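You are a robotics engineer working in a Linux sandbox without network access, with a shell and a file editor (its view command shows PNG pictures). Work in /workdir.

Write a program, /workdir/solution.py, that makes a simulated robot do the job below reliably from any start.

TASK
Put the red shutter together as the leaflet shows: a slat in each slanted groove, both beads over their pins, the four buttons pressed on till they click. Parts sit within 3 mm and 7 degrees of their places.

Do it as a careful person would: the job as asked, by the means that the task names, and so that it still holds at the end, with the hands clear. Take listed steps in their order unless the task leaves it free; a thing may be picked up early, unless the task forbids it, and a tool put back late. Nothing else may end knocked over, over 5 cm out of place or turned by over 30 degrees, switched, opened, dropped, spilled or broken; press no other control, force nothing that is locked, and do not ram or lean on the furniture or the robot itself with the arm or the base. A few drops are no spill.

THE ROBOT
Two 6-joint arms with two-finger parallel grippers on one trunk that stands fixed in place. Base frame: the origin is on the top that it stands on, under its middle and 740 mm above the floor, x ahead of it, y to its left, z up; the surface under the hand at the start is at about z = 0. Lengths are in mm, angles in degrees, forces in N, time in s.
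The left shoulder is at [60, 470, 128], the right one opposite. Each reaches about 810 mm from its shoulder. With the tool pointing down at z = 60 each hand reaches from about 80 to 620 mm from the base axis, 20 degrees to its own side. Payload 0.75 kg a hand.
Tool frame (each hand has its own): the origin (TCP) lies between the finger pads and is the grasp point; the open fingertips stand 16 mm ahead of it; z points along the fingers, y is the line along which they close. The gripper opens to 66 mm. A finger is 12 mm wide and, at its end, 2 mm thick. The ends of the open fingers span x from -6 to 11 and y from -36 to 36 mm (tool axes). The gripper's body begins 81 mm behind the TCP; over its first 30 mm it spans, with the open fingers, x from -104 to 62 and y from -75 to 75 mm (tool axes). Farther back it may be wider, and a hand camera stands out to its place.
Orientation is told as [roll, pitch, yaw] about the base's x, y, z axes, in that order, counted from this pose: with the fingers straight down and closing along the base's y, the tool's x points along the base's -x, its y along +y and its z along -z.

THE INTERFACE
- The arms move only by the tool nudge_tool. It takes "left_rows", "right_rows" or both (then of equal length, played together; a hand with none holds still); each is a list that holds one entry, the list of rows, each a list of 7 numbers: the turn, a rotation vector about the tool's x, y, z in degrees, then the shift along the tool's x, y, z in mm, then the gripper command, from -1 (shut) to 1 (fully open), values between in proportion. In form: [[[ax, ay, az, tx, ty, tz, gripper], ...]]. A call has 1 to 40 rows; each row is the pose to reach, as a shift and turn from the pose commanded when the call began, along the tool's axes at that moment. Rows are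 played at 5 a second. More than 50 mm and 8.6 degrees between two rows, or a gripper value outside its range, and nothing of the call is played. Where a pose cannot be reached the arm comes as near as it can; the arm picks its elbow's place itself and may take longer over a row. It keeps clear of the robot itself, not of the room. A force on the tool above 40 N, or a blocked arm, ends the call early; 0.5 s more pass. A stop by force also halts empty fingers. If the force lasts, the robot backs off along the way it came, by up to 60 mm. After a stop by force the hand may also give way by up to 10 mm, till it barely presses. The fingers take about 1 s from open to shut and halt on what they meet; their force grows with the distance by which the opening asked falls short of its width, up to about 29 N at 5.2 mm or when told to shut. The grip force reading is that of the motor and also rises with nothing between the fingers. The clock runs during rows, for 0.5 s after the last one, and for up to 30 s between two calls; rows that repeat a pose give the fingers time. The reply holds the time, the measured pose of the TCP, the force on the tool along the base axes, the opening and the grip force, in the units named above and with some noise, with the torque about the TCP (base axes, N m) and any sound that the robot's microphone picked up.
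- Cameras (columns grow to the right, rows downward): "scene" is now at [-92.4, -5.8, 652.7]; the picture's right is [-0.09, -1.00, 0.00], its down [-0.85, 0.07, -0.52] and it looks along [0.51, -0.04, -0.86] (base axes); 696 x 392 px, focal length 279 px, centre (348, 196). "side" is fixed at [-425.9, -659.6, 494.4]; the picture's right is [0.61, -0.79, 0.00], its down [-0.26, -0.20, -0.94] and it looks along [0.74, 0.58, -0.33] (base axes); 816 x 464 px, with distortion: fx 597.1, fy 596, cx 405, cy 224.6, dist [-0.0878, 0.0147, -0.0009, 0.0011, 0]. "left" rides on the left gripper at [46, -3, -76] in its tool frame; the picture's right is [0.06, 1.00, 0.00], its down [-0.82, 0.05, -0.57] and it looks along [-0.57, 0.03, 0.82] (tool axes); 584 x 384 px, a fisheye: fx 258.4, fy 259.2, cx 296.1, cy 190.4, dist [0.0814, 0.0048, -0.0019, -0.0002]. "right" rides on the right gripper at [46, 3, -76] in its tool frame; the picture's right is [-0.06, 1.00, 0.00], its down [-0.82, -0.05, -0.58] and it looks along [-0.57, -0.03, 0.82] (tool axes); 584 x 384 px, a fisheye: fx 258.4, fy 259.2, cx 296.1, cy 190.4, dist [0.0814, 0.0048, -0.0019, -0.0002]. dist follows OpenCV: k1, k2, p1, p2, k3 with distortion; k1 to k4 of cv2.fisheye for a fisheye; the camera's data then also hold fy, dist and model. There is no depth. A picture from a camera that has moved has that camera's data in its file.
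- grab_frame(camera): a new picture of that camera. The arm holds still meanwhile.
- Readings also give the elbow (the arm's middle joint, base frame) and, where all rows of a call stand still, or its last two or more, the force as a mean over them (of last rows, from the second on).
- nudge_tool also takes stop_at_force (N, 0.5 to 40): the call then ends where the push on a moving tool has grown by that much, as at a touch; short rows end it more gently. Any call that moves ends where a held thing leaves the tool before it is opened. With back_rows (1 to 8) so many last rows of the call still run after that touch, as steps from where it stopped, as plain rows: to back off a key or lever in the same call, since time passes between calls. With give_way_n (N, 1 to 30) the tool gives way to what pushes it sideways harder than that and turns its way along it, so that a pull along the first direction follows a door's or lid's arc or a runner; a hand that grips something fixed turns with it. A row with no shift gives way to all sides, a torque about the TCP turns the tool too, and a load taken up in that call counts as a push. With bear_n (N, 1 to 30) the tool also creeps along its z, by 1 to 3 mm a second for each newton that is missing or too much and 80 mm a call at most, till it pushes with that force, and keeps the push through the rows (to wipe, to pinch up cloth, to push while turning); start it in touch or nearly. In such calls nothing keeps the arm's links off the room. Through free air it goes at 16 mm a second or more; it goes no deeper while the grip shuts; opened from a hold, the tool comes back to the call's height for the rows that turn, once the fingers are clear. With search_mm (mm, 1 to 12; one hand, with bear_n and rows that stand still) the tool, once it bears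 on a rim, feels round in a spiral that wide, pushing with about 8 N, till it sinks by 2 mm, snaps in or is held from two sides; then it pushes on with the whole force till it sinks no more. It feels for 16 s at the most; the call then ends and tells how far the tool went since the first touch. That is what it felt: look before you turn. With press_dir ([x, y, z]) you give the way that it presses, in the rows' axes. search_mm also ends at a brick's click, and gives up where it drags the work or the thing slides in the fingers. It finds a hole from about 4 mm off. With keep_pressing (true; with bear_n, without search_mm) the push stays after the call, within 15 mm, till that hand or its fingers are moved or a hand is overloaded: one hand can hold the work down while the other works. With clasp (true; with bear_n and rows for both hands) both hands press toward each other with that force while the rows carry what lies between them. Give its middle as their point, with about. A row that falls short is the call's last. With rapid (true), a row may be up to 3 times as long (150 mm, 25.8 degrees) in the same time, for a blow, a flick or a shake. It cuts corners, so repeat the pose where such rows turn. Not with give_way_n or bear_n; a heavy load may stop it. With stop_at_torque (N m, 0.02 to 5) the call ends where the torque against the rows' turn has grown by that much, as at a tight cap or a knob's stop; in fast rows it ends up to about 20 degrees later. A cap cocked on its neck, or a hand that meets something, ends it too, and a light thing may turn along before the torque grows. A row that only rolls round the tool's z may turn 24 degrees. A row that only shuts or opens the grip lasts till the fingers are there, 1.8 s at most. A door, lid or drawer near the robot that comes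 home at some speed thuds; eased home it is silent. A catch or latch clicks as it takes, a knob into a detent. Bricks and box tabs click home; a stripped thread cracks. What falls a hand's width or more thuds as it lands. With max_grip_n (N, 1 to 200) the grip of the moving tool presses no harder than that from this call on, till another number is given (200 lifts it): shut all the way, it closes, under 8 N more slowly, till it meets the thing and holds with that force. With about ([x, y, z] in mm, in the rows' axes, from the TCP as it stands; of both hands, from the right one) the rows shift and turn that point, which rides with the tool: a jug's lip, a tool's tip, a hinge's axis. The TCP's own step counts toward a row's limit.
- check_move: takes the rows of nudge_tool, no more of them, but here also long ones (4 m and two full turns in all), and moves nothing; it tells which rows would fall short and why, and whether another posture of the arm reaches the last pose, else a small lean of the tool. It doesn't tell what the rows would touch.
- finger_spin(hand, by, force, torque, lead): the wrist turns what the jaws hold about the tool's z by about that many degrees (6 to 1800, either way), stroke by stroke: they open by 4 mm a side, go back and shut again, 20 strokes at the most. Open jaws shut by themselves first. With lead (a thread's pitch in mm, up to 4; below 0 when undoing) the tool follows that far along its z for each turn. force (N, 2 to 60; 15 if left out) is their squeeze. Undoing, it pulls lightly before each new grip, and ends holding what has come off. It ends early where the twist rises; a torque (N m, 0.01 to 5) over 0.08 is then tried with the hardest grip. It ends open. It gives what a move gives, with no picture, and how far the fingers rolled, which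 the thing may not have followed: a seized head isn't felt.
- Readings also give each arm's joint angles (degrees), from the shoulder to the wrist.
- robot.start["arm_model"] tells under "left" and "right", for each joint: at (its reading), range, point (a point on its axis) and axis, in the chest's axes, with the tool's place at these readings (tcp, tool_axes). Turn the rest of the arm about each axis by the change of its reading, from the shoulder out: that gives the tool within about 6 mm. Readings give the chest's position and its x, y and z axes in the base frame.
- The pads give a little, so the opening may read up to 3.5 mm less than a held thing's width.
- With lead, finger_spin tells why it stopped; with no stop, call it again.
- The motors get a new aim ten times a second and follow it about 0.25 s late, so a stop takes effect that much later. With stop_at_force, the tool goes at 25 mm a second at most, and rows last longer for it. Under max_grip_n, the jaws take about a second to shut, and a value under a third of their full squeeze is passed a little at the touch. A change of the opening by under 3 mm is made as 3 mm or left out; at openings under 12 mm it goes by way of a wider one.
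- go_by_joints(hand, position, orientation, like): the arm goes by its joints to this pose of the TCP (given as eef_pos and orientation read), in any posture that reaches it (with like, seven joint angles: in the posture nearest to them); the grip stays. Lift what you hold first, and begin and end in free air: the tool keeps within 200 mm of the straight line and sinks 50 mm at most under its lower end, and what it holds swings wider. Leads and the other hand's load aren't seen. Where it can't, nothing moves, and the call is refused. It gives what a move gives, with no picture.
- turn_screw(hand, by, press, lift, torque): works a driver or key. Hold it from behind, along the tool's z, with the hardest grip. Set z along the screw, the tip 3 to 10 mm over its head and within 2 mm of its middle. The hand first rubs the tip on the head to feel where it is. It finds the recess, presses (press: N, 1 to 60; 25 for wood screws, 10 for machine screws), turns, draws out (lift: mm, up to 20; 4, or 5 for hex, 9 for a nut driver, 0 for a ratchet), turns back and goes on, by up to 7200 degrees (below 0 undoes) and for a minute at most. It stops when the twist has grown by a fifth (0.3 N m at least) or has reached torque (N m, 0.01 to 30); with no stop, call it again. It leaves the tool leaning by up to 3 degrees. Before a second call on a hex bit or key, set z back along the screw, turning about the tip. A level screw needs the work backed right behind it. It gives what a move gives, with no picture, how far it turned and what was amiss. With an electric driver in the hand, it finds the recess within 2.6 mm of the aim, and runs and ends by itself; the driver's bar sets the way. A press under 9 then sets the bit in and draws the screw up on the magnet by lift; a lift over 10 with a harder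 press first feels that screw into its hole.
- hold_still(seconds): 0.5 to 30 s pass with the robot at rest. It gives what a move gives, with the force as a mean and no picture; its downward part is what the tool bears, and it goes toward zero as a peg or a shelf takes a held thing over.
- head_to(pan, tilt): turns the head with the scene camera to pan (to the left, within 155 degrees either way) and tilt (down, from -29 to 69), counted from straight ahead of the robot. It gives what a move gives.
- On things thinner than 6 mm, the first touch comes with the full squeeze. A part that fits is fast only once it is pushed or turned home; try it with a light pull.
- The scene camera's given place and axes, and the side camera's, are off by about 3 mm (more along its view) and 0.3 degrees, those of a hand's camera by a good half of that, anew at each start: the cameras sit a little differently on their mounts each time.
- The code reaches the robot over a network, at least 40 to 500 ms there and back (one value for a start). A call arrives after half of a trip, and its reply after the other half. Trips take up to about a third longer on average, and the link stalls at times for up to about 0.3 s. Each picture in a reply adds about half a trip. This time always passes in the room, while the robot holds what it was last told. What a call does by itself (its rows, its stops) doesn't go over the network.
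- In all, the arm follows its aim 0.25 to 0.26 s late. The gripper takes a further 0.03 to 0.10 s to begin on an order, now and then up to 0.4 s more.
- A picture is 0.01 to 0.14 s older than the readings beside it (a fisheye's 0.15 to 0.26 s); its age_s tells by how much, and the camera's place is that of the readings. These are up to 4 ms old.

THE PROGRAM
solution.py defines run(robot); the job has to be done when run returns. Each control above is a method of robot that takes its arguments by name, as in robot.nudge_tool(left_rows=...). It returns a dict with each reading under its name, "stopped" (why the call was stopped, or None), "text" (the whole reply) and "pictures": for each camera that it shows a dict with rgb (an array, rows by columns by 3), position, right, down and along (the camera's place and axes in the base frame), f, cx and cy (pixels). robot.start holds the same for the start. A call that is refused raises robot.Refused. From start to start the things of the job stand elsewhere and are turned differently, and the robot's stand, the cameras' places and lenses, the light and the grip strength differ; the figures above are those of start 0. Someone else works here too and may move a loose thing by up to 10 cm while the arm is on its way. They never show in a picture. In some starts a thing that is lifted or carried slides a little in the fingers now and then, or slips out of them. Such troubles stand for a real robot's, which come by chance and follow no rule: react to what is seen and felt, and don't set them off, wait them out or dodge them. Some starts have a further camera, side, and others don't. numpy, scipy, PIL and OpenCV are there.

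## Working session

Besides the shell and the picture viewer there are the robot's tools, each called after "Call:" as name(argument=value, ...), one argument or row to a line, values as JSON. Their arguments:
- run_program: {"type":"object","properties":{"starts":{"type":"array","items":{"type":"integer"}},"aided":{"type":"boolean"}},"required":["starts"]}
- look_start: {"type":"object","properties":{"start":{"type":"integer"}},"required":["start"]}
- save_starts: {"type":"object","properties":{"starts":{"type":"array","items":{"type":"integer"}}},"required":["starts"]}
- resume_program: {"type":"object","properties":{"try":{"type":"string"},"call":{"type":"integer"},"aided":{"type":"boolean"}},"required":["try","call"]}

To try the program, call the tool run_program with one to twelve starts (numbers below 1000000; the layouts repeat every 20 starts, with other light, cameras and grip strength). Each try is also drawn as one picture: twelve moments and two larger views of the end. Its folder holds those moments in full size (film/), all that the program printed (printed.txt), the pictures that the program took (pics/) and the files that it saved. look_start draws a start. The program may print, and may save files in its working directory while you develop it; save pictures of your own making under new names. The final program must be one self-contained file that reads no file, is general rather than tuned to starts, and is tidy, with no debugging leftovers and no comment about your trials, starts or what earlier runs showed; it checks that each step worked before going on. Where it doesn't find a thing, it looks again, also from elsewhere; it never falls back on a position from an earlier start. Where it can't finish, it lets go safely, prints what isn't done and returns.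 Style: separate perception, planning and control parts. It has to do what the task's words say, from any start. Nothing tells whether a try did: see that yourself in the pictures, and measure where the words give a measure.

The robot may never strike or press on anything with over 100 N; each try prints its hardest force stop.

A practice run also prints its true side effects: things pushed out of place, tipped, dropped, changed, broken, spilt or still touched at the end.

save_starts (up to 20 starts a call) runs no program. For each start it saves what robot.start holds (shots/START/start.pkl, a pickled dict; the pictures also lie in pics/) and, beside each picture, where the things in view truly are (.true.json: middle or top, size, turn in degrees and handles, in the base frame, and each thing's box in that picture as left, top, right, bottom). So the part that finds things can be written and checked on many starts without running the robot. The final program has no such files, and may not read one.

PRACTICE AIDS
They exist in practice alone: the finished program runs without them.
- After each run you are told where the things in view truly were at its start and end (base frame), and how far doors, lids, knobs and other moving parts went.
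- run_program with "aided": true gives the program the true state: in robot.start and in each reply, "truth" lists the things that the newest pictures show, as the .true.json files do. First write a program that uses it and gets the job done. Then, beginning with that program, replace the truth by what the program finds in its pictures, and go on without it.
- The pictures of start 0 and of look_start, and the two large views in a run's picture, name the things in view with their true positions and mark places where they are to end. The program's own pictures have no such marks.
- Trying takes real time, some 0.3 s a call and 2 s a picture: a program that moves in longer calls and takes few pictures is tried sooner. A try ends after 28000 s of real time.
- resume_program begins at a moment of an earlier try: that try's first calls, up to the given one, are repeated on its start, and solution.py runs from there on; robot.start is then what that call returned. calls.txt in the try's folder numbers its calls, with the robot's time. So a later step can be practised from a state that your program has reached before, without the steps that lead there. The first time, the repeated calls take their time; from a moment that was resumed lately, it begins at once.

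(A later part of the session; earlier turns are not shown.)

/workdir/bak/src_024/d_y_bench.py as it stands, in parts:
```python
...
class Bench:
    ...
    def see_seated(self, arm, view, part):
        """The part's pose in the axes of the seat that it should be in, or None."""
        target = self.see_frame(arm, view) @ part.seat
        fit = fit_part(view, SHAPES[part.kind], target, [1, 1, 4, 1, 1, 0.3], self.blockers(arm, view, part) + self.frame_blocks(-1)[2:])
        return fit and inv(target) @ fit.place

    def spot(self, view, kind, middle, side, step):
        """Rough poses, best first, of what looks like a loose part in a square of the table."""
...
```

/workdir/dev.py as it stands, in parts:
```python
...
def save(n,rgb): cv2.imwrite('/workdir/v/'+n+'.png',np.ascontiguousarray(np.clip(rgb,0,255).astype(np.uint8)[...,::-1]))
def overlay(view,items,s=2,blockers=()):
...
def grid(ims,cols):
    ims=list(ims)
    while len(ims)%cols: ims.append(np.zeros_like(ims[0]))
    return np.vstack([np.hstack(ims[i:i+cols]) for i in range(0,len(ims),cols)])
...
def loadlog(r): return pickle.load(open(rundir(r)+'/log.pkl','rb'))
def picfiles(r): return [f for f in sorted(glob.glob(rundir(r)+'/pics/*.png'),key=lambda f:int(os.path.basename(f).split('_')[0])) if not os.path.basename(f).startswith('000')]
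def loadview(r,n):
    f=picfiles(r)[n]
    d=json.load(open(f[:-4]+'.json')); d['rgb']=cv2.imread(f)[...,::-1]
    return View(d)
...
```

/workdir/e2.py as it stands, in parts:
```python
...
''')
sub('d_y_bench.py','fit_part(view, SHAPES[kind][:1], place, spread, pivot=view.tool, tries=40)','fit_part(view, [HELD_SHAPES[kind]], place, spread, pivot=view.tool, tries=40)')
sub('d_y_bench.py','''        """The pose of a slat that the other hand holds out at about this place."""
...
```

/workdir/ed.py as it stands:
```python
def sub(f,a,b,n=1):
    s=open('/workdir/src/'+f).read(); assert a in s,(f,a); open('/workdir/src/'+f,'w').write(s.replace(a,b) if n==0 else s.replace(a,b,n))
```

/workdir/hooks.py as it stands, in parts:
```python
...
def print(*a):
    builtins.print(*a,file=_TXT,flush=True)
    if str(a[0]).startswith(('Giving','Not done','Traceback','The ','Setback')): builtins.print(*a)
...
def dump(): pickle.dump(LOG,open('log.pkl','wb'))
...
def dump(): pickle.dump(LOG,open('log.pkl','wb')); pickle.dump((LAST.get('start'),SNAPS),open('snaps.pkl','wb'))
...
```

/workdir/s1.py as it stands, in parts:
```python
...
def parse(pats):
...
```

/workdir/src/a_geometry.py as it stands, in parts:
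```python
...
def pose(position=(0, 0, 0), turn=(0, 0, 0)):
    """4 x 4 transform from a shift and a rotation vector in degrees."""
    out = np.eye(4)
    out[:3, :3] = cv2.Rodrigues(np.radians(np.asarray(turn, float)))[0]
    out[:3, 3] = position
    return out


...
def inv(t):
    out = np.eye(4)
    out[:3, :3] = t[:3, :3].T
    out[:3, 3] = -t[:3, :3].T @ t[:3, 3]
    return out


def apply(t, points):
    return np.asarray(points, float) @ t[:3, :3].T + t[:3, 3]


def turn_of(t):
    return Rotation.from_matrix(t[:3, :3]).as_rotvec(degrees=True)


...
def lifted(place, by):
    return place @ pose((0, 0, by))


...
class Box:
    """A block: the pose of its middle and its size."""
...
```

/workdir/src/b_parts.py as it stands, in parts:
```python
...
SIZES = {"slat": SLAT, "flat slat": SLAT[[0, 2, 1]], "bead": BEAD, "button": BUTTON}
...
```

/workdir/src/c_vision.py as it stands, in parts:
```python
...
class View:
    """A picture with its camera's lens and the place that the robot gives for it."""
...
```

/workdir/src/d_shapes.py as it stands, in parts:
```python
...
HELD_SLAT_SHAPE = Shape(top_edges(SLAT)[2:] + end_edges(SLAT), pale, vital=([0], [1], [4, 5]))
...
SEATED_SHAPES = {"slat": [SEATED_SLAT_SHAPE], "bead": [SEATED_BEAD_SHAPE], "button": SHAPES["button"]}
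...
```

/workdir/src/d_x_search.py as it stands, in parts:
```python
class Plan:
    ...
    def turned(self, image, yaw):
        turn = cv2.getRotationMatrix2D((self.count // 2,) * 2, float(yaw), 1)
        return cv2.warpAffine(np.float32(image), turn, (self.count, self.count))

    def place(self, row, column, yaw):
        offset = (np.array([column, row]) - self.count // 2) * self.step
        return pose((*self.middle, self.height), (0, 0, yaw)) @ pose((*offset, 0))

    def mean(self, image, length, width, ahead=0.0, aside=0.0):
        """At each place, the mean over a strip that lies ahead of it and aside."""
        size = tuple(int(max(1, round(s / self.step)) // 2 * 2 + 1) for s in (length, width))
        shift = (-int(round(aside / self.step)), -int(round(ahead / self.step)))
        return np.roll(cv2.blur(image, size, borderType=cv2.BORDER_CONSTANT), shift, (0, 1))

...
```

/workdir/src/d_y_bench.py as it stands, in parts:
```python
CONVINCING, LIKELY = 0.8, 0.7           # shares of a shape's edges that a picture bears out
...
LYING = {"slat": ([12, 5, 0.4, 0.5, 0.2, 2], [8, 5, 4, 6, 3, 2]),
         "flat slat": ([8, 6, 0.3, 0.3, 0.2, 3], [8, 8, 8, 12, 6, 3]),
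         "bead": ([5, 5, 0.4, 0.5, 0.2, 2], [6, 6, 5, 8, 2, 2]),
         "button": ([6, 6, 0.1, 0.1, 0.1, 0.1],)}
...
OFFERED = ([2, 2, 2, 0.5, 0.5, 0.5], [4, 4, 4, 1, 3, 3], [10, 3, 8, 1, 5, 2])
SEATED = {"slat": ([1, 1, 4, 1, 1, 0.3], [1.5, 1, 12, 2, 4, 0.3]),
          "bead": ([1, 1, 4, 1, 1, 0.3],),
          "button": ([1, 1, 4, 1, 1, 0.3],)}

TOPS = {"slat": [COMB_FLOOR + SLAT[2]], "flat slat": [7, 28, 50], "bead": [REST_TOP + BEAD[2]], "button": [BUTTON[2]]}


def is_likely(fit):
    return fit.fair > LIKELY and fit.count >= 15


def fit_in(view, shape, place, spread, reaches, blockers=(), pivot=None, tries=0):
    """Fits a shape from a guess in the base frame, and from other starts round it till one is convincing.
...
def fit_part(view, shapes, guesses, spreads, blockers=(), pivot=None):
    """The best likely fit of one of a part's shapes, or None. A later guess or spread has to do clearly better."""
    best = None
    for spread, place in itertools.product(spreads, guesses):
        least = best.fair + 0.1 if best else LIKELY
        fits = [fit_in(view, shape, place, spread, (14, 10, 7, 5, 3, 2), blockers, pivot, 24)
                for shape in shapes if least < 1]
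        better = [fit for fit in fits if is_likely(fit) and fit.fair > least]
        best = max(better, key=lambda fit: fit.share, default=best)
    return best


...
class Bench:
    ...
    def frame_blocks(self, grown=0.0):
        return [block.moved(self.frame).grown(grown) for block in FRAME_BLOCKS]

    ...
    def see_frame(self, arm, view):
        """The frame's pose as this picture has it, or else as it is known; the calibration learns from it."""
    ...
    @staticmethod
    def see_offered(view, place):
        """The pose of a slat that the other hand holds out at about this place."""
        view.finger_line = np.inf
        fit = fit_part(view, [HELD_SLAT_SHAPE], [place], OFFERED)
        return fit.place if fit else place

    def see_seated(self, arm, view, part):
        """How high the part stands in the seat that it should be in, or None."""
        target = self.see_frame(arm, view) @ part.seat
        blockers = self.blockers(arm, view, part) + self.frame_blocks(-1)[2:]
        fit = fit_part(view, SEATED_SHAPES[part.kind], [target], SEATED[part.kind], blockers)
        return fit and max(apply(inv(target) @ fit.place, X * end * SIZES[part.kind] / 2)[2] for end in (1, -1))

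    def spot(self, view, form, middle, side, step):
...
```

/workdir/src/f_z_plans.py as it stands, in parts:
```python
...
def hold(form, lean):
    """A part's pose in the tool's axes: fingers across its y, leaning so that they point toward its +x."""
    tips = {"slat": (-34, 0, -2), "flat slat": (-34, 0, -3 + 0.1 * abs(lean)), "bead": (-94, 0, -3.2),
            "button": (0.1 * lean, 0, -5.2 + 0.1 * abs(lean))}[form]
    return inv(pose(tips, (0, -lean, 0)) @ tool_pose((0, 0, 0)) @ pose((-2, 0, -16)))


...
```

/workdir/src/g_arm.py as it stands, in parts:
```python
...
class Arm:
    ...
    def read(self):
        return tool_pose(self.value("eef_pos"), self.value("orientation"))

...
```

```bash
cd /workdir; python3 - <<'E'
from ed import sub
sub('d_y_bench.py','''    for spread, place in itertools.product(spreads, guesses):
        least = best.fair + 0.1 if best else LIKELY
        fits = [fit_in(view, shape, place, spread, (14, 10, 7, 5, 3, 2), blockers, pivot, 24)
                for shape in shapes if least < 1]
        better = [fit for fit in fits if is_likely(fit) and fit.fair > least]
        best = max(better, key=lambda fit: fit.share, default=best)
    return best
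''','''    for spread, place in itertools.product(spreads, guesses):
        least = best.share + 0.1 if best else 0
        fits = [fit_in(view, shape, place, spread, (14, 10, 7, 5, 3, 2), blockers, pivot, 24)
                for shape in shapes if least < 1]
        better = [fit for fit in fits if is_likely(fit) and fit.share > least]
        best = max(better, key=lambda fit: fit.share, default=best)
    return best
''')
E
cat > t63.py <<'E'
# old rule against new rule on logged loose / seated / offered / held fits
import os; os.environ['OMP_NUM_THREADS']=os.environ['OPENBLAS_NUM_THREADS']='1'
from dev import *
from multiprocessing import Pool
TAB={'SLAT_SHAPE':[('loose slat',LYING['slat'])],'FLAT_SHAPE':[('flat',LYING['flat slat'])],'SEATED_SLAT_SHAPE':[('seated slat',SEATED['slat'])],'HELD_SLAT_SHAPE':[('offered',OFFERED)]}
def job(r):
    L=loadlog(r); out=[]; done=set()
    for l in L:
        if l[0]!='fit' or l[2]=='scene' or l[3] not in TAB: continue
        role,sp=TAB[l[3]][0]
        key=(l[1],l[3],tuple(l[-1][:3,3].round()))
        if list(l[5])!=list(sp[0]) or key in done: continue
        done.add(key); v=loadview(r,l[1]); v.place=l[12]; bl=[Box(v.place@a,b) for a,b in l[8]]; fs=[]
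        if role=='offered': v.finger_line=np.inf
        for s in sp:
            f=fit_in(v,globals()[l[3]],l[-1],s,(14,10,7,5,3,2),bl,None,24); d=inv(l[-1])@f.place
            fs.append((f.share,f.fair,f.count,np.r_[d[:3,3],turn_of(d)],is_likely(f)))
            if f.share>.9 and is_likely(f): break
        out.append((r,l[1],role,fs))
    return out
R=sum(Pool(2).map(job,[os.path.basename(d) for p in sys.argv[1:] for d in sorted(glob.glob('runs/%s*'%p))],1),[])
pickle.dump(R,open('/tmp/t63.pkl','wb'))
def pick(fs,k):
    b=None
    for i,f in enumerate(fs):
        if f[4] and (b is None or f[k]>fs[b][k]+.1): b=i
    return b
for role in sorted({r[2] for r in R}):
    S=[r for r in R if r[2]==role]; D=[r for r in S if pick(r[3],0)!=pick(r[3],1)]; print(role,len(S),'differ',len(D))
    for r in D: print('  ',r[0],r[1],'old',pick(r[3],1),'new',pick(r[3],0),' | '.join('%.2f/%.2f %s'%(g[0],g[1],g[3].round(1)) for g in r[3]))
E
time timeout 560 python3 t63.py 039 034_start5
```

```text
loose slat 346 differ 0
offered 72 differ 1
   034_start55 70 old 0 new 1 0.88/0.94 [-2.  -1.  -0.9 -0.3 -0.4  0.1] | 1.00/1.00 [ 4.8 -0.9 -2.   0.   3.3  0.1]
seated slat 129 differ 0
real	2m3.103s
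user	3m59.379s
sys	0m0.599s
```

```bash
cd /workdir; (python3 t63.py 028 029 030 > /tmp/t63.out 2>&1 &) ; cat > t64.py <<'E'
from dev import *
import time
L=loadlog('034_start56'); txt=open('runs/034_start56/log.txt').read()
import re
print(re.findall(r'p(\d+) offered NOFIT',txt))
l=[l for l in L if l[0]=='fit' and l[3]=='HELD_SLAT_SHAPE' and list(l[5])==OFFERED[0]][0]
print(l[4])
for r,a,b in (('038_start71',120,160),('038_start66',195,215)):
    F=picfiles(r); print(r,[os.path.basename(f) for f in F[a:b]])
E
python3 t64.py; grep -A8 "offered NOFIT" runs/034_start56/log.txt | head -40 | cut -c1-150
```

```text
['84', '85', '95', '96', '106', '107', '117', '118']
[[  0.07   1.    -0.     2.14]
 [  0.82  -0.05   0.58 -14.09]
 [  0.58  -0.04  -0.82 160.38]
 [  0.     0.     0.     1.  ]]
038_start71 []
038_start66 []
   p84 offered NOFIT 59/0.64/0.00 54/0.70/0.00
c328 p84  PASS
   p85 offered NOFIT 54/0.52/0.00 53/0.51/0.00
   p86 held d [0. 0. 0. 0. 0. 0.] 30/0.38/0.00 41/0.65/0.00 NOFIT
   stand d 0.0 calls 6 F [7.5, -11.5, -1.1]
   p87 held d [0. 0. 0. 0. 0. 0.] 30/0.39/0.00 29/0.37/0.00 31/0.44/0.00 NOFIT
   above [-0.4 -0.4 47.4 -0.1 -0.  -0.1] left
   p88 stage [ 0.8  1.7 32.5 -0.2 -0.1 -0.1] F [6.3, -8.8, 0.0] d [0. 0. 0. 0. 0. 0.] 31/0.48/0.00 32/0.57/0.00 33/0.56/0.00 NOFIT
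   MISS
Setback: a slat missed its seat.
   p89 held d [0. 0. 0. 0. 0. 0.] 27/0.42/0.00 36/0.47/0.00 NOFIT
--
   p95 offered NOFIT 59/0.62/0.00 54/0.71/0.00
c383 p95  PASS
   p96 offered NOFIT 39/0.42/0.00 44/0.46/0.00
   p97 held d [0. 0. 0. 0. 0. 0.] 34/0.43/0.00 42/0.56/0.00 NOFIT
   stand d 0.0 calls 6 F [5.3, -8.4, 0.5]
   p98 held d [0. 0. 0. 0. 0. 0.] 29/0.42/0.00 29/0.39/0.00 29/0.41/0.00 NOFIT
   above [ 0.   0.1 47.2 -0.1 -0.   0.1] left
   p99 stage [ 1.2  1.2 32.5 -0.1 -0.1 -0.2] F [6.9, -9.4, -0.1] d [0. 0. 0. 0. 0. 0.] 30/0.49/0.00 33/0.50/0.00 32/0.54/0.00 NOFIT
   MISS
Setback: a slat missed its seat.
   p100 held d [0. 0. 0. 0. 0. 0.] 29/0.34/0.00 33/0.43/0.00 NOFIT
--
   p106 offered NOFIT 56/0.60/0.00 63/0.68/0.00
c440 p106  PASS
   p107 offered NOFIT 54/0.52/0.00 48/0.48/0.00
   p108 held d [0. 0. 0. 0. 0. 0.] 41/0.56/0.00 39/0.52/0.00 NOFIT
   stand d 0.0 calls 6 F [3.6, -8.5, 1.8]
   p109 held d [0. 0. 0. 0. 0. 0.] 31/0.48/0.00 30/0.46/0.00 35/0.51/0.00 NOFIT
   above [-0.1 -0.8 47.7 -0.   0.1 -0.1] left
   p110 stage [-1.   1.6 33.9 -0.  -0.  -0.2] F [6.1, -8.6, -0.4] d [0. 0. 0. 0. 0. 0.] 29/0.41/0.00 34/0.56/0.00 34/0.57/0.00 NOFIT
   MISS
Setback: a slat missed its seat.
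   p111 held d [0. 0. 0. 0. 0. 0.] 32/0.38/0.00 36/0.47/0.00 NOFIT
--
   p117 offered NOFIT 58/0.60/0.00 56/0.72/0.00
c497 p117  PASS
   p118 offered NOFIT 47/0.47/0.00 51/0.50/0.00
   p119 held d [0. 0. 0. 0. 0. 0.] 23/0.28/0.00 23/0.32/0.00 NOFIT
```

```bash
cd /workdir; ls runs/038_start71 ; ls runs/038_start71/pics | grep png | tr '\n' ' '; echo; ls runs/038_start66/pics | grep png | tr '\n' ' '; cat cs.py
```

```text
calls.txt
film
film.png
pics
printed.txt
solution.py
000_left.png 000_right.png 000_scene.png 000_side.png 007_scene.png 009_left.png 012_left.png 014_left.png 017_left.png 019_left.png 023_right.png 026_right.png 028_right.png 032_right.png 034_right.png 037_scene.png 040_right.png 044_left.png 048_right.png 051_right.png 055_left.png 059_right.png 067_right.png 073_right.png 081_right.png 083_right.png 088_right.png 090_right.png 098_right.png 101_right.png 108_right.png 112_right.png 117_right.png 119_right.png 123_right.png 125_right.png 133_right.png 136_left.png 145_left.png 153_left.png 161_left.png 169_left.png 177_left.png 185_left.png 193_left.png 201_left.png 209_left.png 217_left.png 225_left.png 233_left.png 241_left.png 248_left.png 256_left.png 264_left.png 271_left.png 279_left.png 287_left.png 294_left.png 302_left.png 309_left.png 317_left.png 323_right.png 
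000_left.png 000_right.png 000_scene.png 000_side.png 007_scene.png 009_left.png 012_left.png 014_left.png 017_left.png 019_left.png 023_right.png 026_right.png 029_right.png 032_right.png 034_right.png 037_scene.png 040_left.png 044_right.png 047_right.png 051_left.png 055_right.png 060_left.png 064_right.png 072_right.png 078_right.png 086_right.png 088_right.png 092_right.png 095_right.png 102_right.png 106_right.png 111_right.png 113_right.png 117_right.png 119_right.png 127_right.png 131_right.png 139_right.png 141_right.png 145_right.png 149_left.png 158_left.png 160_left.png 170_right.png 178_right.png 183_right.png 186_right.png 189_right.png 193_right.png 196_left.png 204_right.png 212_right.png 220_right.png 228_right.png 236_right.png 243_right.png 251_right.png 259_right.png 266_right.png 274_right.png 282_right.png 289_right.png 297_right.png 304_right.png 312_right.png 319_right.png 325_right.png 329_right.png 331_right.png 334_right.png 338_right.png 341_right.png 343_right.png 348_right.png 350_right.png 356_right.png 359_right.png 366_right.png 370_right.png 373_right.png 379_right.png 381_right.png 385_right.png 388_left.png 396_right.png 403_right.png 407_right.png 413_right.png 415_right.png 420_right.png 423_right.png 426_right.png 434_right.png 437_right.png 440_right.png 444_left.png 446_left.png 454_right.png 462_right.png 467_right.png 473_right.png 475_right.png 479_right.png 482_left.png 491_right.png 498_right.png 503_right.png 506_right.png 509_right.png 513_right.png 518_right.png 522_right.png 526_right.png 529_right.png 531_right.png 535_right.png 537_right.png 543_right.png 551_right.png 553_right.png 556_right.png 560_right.png 562_right.png 565_right.png 572_right.png 581_right.png 589_right.png 592_right.png 594_right.png 597_right.png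 604_right.png 606_right.png 609_right.png 616_right.png 619_right.png # cs.py run a b [cols] [scale]: contact sheet of a run's pictures with file numbers a..b
import sys,glob,os,cv2,numpy as np
run,a,b=sys.argv[1],int(sys.argv[2]),int(sys.argv[3]); cols=int(sys.argv[4]) if len(sys.argv)>4 else 5; s=float(sys.argv[5]) if len(sys.argv)>5 else .55
fs=[f for f in sorted(glob.glob('/workdir/runs/%s/pics/*.png'%run),key=lambda f:int(os.path.basename(f).split('_')[0])) if a<=int(os.path.basename(f).split('_')[0])<=b]
ims=[]
for f in fs:
    im=cv2.resize(cv2.imread(f),(int(584*s),int(384*s)),interpolation=cv2.INTER_AREA); cv2.putText(im,os.path.basename(f)[:-4],(4,16),0,.5,(0,255,255),2); ims.append(im)
while len(ims)%cols: ims.append(0*ims[0])
cv2.imwrite('/workdir/v/a.png',np.vstack([np.hstack(ims[i:i+cols]) for i in range(0,len(ims),cols)]))
print(len(fs))
```

```bash
cd /workdir; cat > t65.py <<'E'
import os; os.environ['OMP_NUM_THREADS']=os.environ['OPENBLAS_NUM_THREADS']='1'
from dev import *
import time
def lv(r,n):
    f=glob.glob('/workdir/runs/%s/pics/%03d_*.png'%(r,n))[0]
    d=json.load(open(f[:-4]+'.json')); d['rgb']=cv2.imread(f)[...,::-1]; return View(d),os.path.basename(f).split('_')[1][:-4]
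L=loadlog('034_start52'); G={}
for l in L:
    if l[0]=='fit' and l[3]=='HELD_SLAT_SHAPE' and list(l[5])==OFFERED[0]: G.setdefault(l[2],inv(l[12])@l[-1])
for l in loadlog('034_start56')+loadlog('039_start66'):
    if l[0]=='fit' and l[3]=='HELD_SLAT_SHAPE' and list(l[5])==OFFERED[0]: G.setdefault(l[2],inv(l[12])@l[-1])
print(G.keys()); ims=[]
for r,n in (('038_start71',136),('038_start71',145),('038_start71',225),('038_start71',317),('038_start66',196),('038_start66',204),('038_start66',212),('038_start66',319),('038_start66',149)):
    v,side=lv(r,n); v.finger_line=np.inf
    place=v.place@G[side]; giver=place@turned((0,180,0))@inv(hold('slat',0)); pads=lifted(giver,7); t=time.time()
    f=fit_part(v,[HELD_SLAT_SHAPE],[place],OFFERED); print(r,n,'plain',f and (f.count,round(f.share,2),round(f.fair,2)),'%.1fs'%(time.time()-t))
    swung=[pads@turned(Y*a)@inv(pads)@place for a in (15,-15,30,-30,45,-45,60,-60)]; t=time.time()
    g=fit_part(v,[HELD_SLAT_SHAPE],swung,OFFERED[1:2])
    if g: d=inv(pads)@g.place@inv(place)@pads; print('    swung',g.count,round(g.share,2),round(g.fair,2),d[:3,3].round(1),turn_of(d).round(1),'%.1fs'%(time.time()-t))
    else: print('    none')
    b=f or g
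    ims.append(overlay(v,[(HELD_SLAT_SHAPE,b.seen if b else G[side])],1))
save('a',grid(ims,3))
E
python3 t65.py
```

```text
dict_keys(['right', 'left'])
038_start71 136 plain None 3.8s
    swung 92 0.94 0.94 [ 3.1 -1.5 15.2] [ 0.1 27.5 -0.7] 3.1s
038_start71 145 plain None 4.7s
    swung 78 0.67 0.9 [ 5.2 -1.9  9.1] [-0.5 27.3 -0.6] 11.3s
038_start71 225 plain None 4.1s
    swung 80 0.69 0.92 [ 3.9 -1.6  8.8] [-0.1 29.  -0.4] 12.3s
038_start71 317 plain None 3.6s
    swung 82 0.7 0.94 [ 7.  -1.7  9.6] [-0.5 27.5 -0.6] 8.3s
038_start66 196 plain (102, np.float64(1.0), np.float64(1.0)) 0.0s
    swung 96 0.95 0.95 [ 1.1 -4.2  3. ] [-2.6  3.7 -0.5] 1.0s
038_start66 204 plain None 4.6s
    swung 89 0.92 0.97 [19.5  1.6  3. ] [-0.1 12.9 -0.1] 0.4s
038_start66 212 plain None 4.1s
    swung 100 0.99 0.99 [18.8 -0.   4. ] [-0.1 14.5 -0.3] 0.4s
038_start66 319 plain None 3.4s
    none
038_start66 149 plain (102, np.float64(1.0), np.float64(1.0)) 0.0s
    swung 101 0.99 0.99 [ 0.2 -4.9  0.9] [-2.6  4.3 -0.6] 1.0s
```

View /workdir/v/a.png

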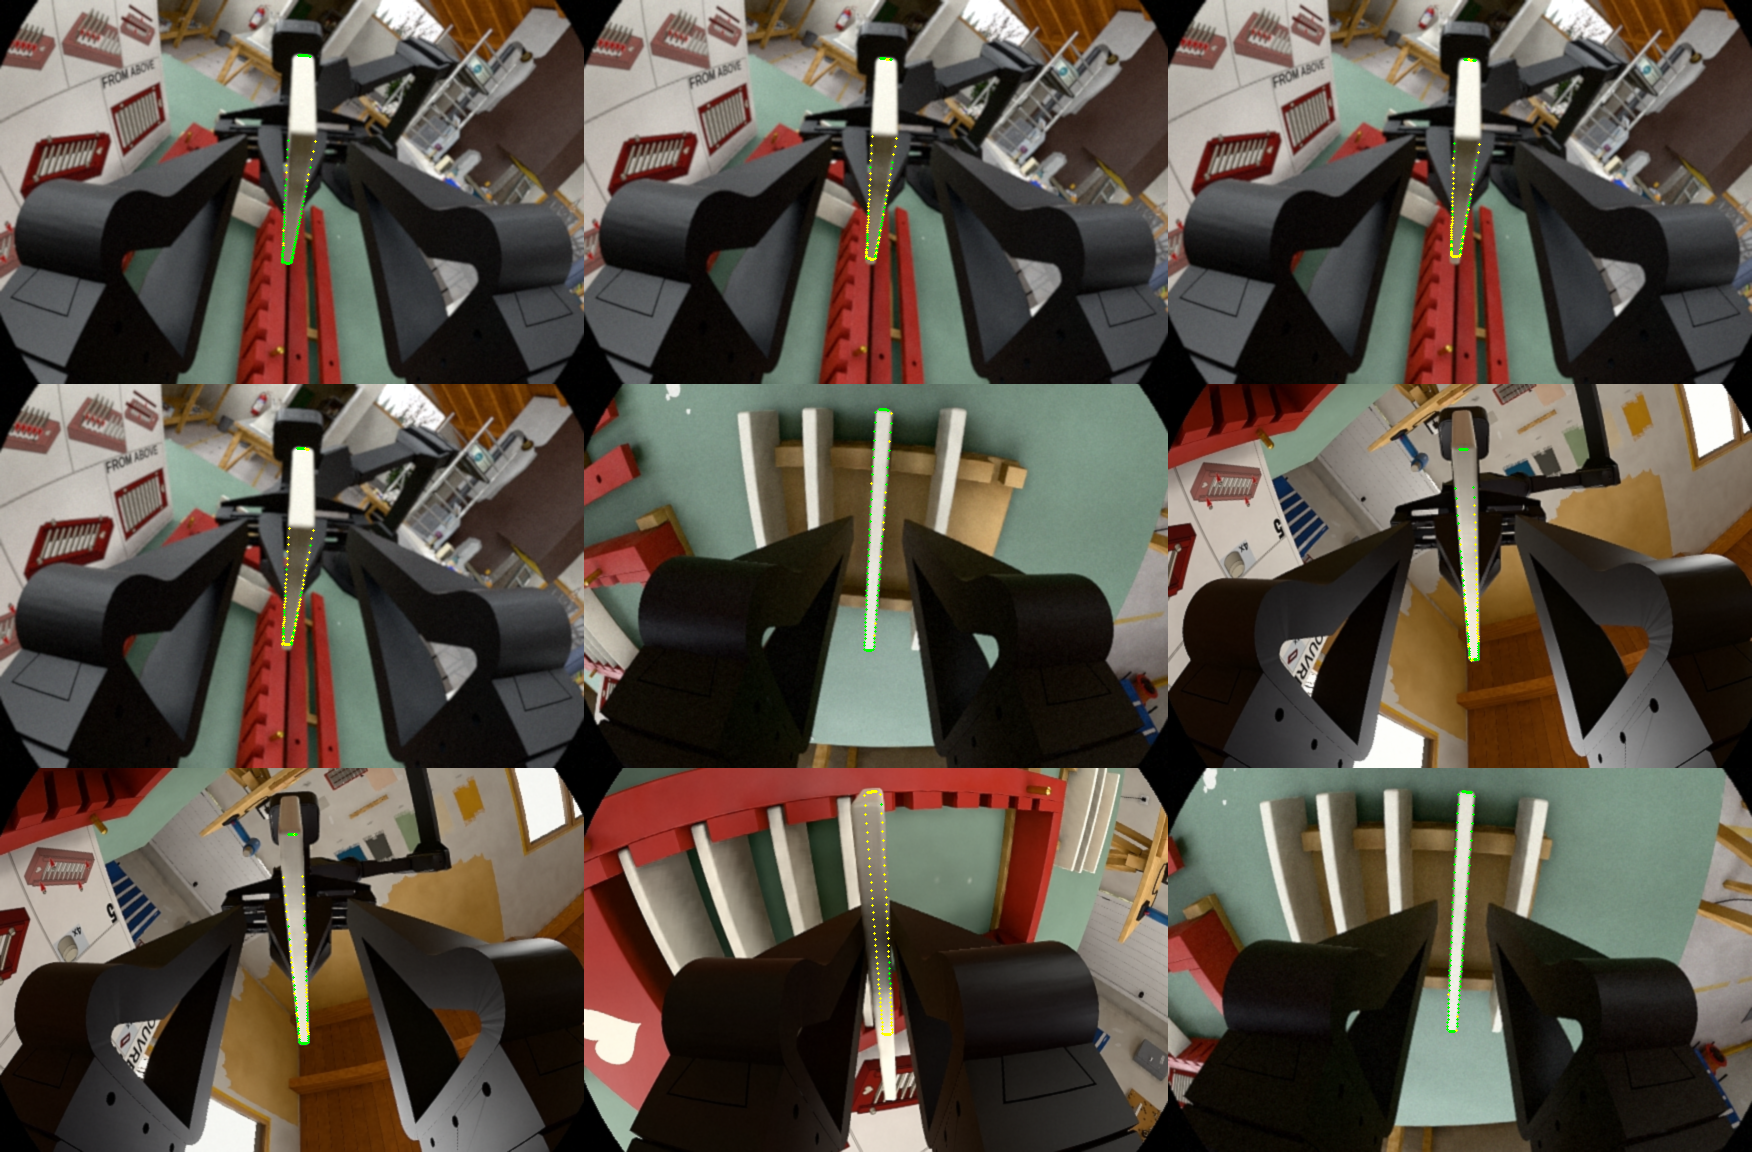

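```bash
cd /workdir; cat /tmp/t63.out; cat > s6.py <<'E'
from s1 import *
R=[r for r in parse(sys.argv[1:]) if 'slat' in r['kind'] and r['st'] and r['run']!='034_start56']
a=np.array([r['above'][0] for r in R]); s=np.array([r['st'][0]['pose'][0] for r in R]); bad=np.array([not r['ok'] or r['seen']=='None' for r in R])
print(len(R),np.histogram(a,np.arange(-2.25,2.3,.5)))
for lo,hi in((-9,-.55),(-.55,-.15),(-.15,.15),(.15,.55),(.55,9)):
    m=(a>lo)&(a<=hi); print(lo,hi,m.sum(),'bad',bad[m].sum(),'stage x',s[m].mean().round(2),s[m].std().round(2))
print('stage1 x hist ok ',np.histogram(s[~bad],np.arange(-2.25,3.3,.5))[0]); print('stage1 x hist bad',np.histogram(s[bad],np.arange(-2.25,3.3,.5))[0],np.arange(-2,3.1,.5))
for side in('left','right'):
  for y in sorted({r['seat'][1] for r in R}):
    m=np.array([r['side']==side and r['seat'][1]==y for r in R])
    if m.sum()>2: print(side,y,m.sum(),'bad',bad[m].sum(),'above',a[m].mean().round(2),a[m].std().round(2),'stage',s[m].mean().round(2),s[m].std().round(2))
E
python3 s6.py 030 034 039
```

```text
269 (array([  0,   4,  12,  65, 126,  56,   5,   1,   0]), array([-2.25, -1.75, -1.25, -0.75, -0.25,  0.25,  0.75,  1.25,  1.75,  2.25]))
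-9 -0.55 21 bad 1 stage x 0.02 0.61
-0.55 -0.15 85 bad 0 stage x 0.08 0.46
-0.15 0.15 78 bad 4 stage x 0.22 0.71
0.15 0.55 75 bad 3 stage x 0.24 0.58
0.55 9 10 bad 2 stage x 0.48 0.99
stage1 x hist ok  [ 0  0 11 50 83 92 18  4  0  0  1]
stage1 x hist bad [0 1 0 0 0 1 2 2 1 2 1] [-2.  -1.5 -1.  -0.5  0.   0.5  1.   1.5  2.   2.5  3. ]
left 122.0 5 bad 0 above -0.42 0.3 stage 0.2 0.59
left 156.0 12 bad 0 above -0.12 0.31 stage -0.02 0.48
right -108.0 31 bad 2 above 0.08 0.52 stage 0.29 0.73
right -76.0 31 bad 3 above -0.12 0.42 stage 0.12 0.84
right -43.0 30 bad 1 above 0.01 0.5 stage 0.1 0.45
right -10.0 31 bad 2 above -0.02 0.29 stage 0.31 0.67
right 23.0 29 bad 0 above -0.03 0.41 stage -0.04 0.51
right 56.0 29 bad 0 above -0.15 0.42 stage 0.28 0.5
right 90.0 29 bad 0 above 0.02 0.4 stage 0.15 0.48
right 122.0 25 bad 1 above -0.1 0.4 stage 0.19 0.72
right 156.0 17 bad 1 above -0.08 0.43 stage 0.34 0.33
```

```bash
cd /workdir; python3 - <<'E'
from ed import sub
sub('d_y_bench.py','''          "button": ([1, 1, 4, 1, 1, 0.3],)}

''','''          "button": ([1, 1, 4, 1, 1, 0.3],)}

# Other guesses: how far a slat may have swung in the fingers, and how a part may have lodged over its seat.
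SWINGS = (15, -15, 30, -30, 45, -45, 60, -60)
LODGED = {"slat": [pose((6 * end, 0, 15), (0, -10.5 * end, 0)) for end in (1, -1)],
          "bead": [pose((0, 0, 18))], "button": []}

''')
sub('d_y_bench.py','''    def see_offered(view, place):
        """The pose of a slat that the other hand holds out at about this place."""
        view.finger_line = np.inf
        fit = fit_part(view, [HELD_SLAT_SHAPE], [place], OFFERED)
        return fit.place if fit else place
''','''    def see_offered(view, place, giver):
        """The pose of a slat that the other hand holds out at about this place, or None."""
        view.finger_line, shapes, pads = np.inf, [HELD_SLAT_SHAPE], lifted(giver.place(), 7)
        swung = [pads @ turned(Y * angle) @ inv(pads) @ place for angle in SWINGS]
        fit = fit_part(view, shapes, [place], OFFERED) or fit_part(view, shapes, swung, OFFERED[1:2])
        return fit and fit.place
''')
sub('d_y_bench.py','''        """How high the part stands in the seat that it should be in, or None."""
        target = self.see_frame(arm, view) @ part.seat
        blockers = self.blockers(arm, view, part) + self.frame_blocks(-1)[2:]
        fit = fit_part(view, SEATED_SHAPES[part.kind], [target], SEATED[part.kind], blockers)
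        return fit and max(apply(inv(target) @ fit.place, X * end * SIZES[part.kind] / 2)[2] for end in (1, -1))
''','''        """The part's pose in the axes of the seat that it should be in, or None."""
        target, shapes, spreads = self.see_frame(arm, view) @ part.seat, SEATED_SHAPES[part.kind], SEATED[part.kind]
        blockers = self.blockers(arm, view, part) + self.frame_blocks(-1)[2:]
        fit = fit_part(view, shapes, [target] + [target @ off for off in LODGED[part.kind]], spreads, blockers)
        return fit and inv(target) @ fit.place
''')
E
grep -n "misses\|tries" src/h_job.py
```

```text
8:    tries: how often one grip is tried; aim: a shift along the part; aside: how far from the seat it is looked at,
11:    def __init__(self, ends, within, above, stages, tries, aim, aside, stands=None):
13:        self.tries, self.aim, self.aside, self.stands = tries, aim, np.array([*aside, 0.0]), stands
21:                    tries=3, aim=-0.3, aside=(0, 16.5), stands=41.8),
23:                    tries=3, aim=-0.5, aside=(50, 0)),
25:                      tries=1, aim=-0.5, aside=(0, 31), stands=0)}
43:        self.misses = 0             # how often the part in hand has missed its seat
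44:        self.tries = 0              # how often it has been tried in its present grip, or checked since it was let go
199:        arm.part, arm.held, self.tries = part, from_axes(held[:3, :3], gripped[:3, 3] * [1, 0, 1]), 0
220:        part.form, taker.part, taker.held, self.tries = "slat", part, held, 0
256:        self.tries += 1
257:        spent = self.tries > FITTINGS[part.kind].tries
259:        if not way and part.kind == "slat" and not (spent and self.misses > 3):
265:            self.unchecked, self.tries = (arm, part, arm.place()), 0
268:            self.misses += 1
280:            self.tries, self.misses = fitting.tries, self.misses + 2
304:        """Lowers the held part into its seat, or takes it up again if it misses. Tells whether it went in."""
306:        place = self.sight(arm, seat, fitting) @ pose(X * fitting.aim + TRIES[self.misses % len(TRIES)])
317:        self.misses = 0
328:        touch, aside = apply(inv(arm.place()), top), PRESSES[(self.tries - 1) % len(PRESSES)]
348:        self.tries += 1
349:        if self.tries > len(PRESSES):
353:            if height is None and self.tries > 1:
360:            if not self.link.clicked and self.inspect(arm, part, tool) is None and self.tries > 1:
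```

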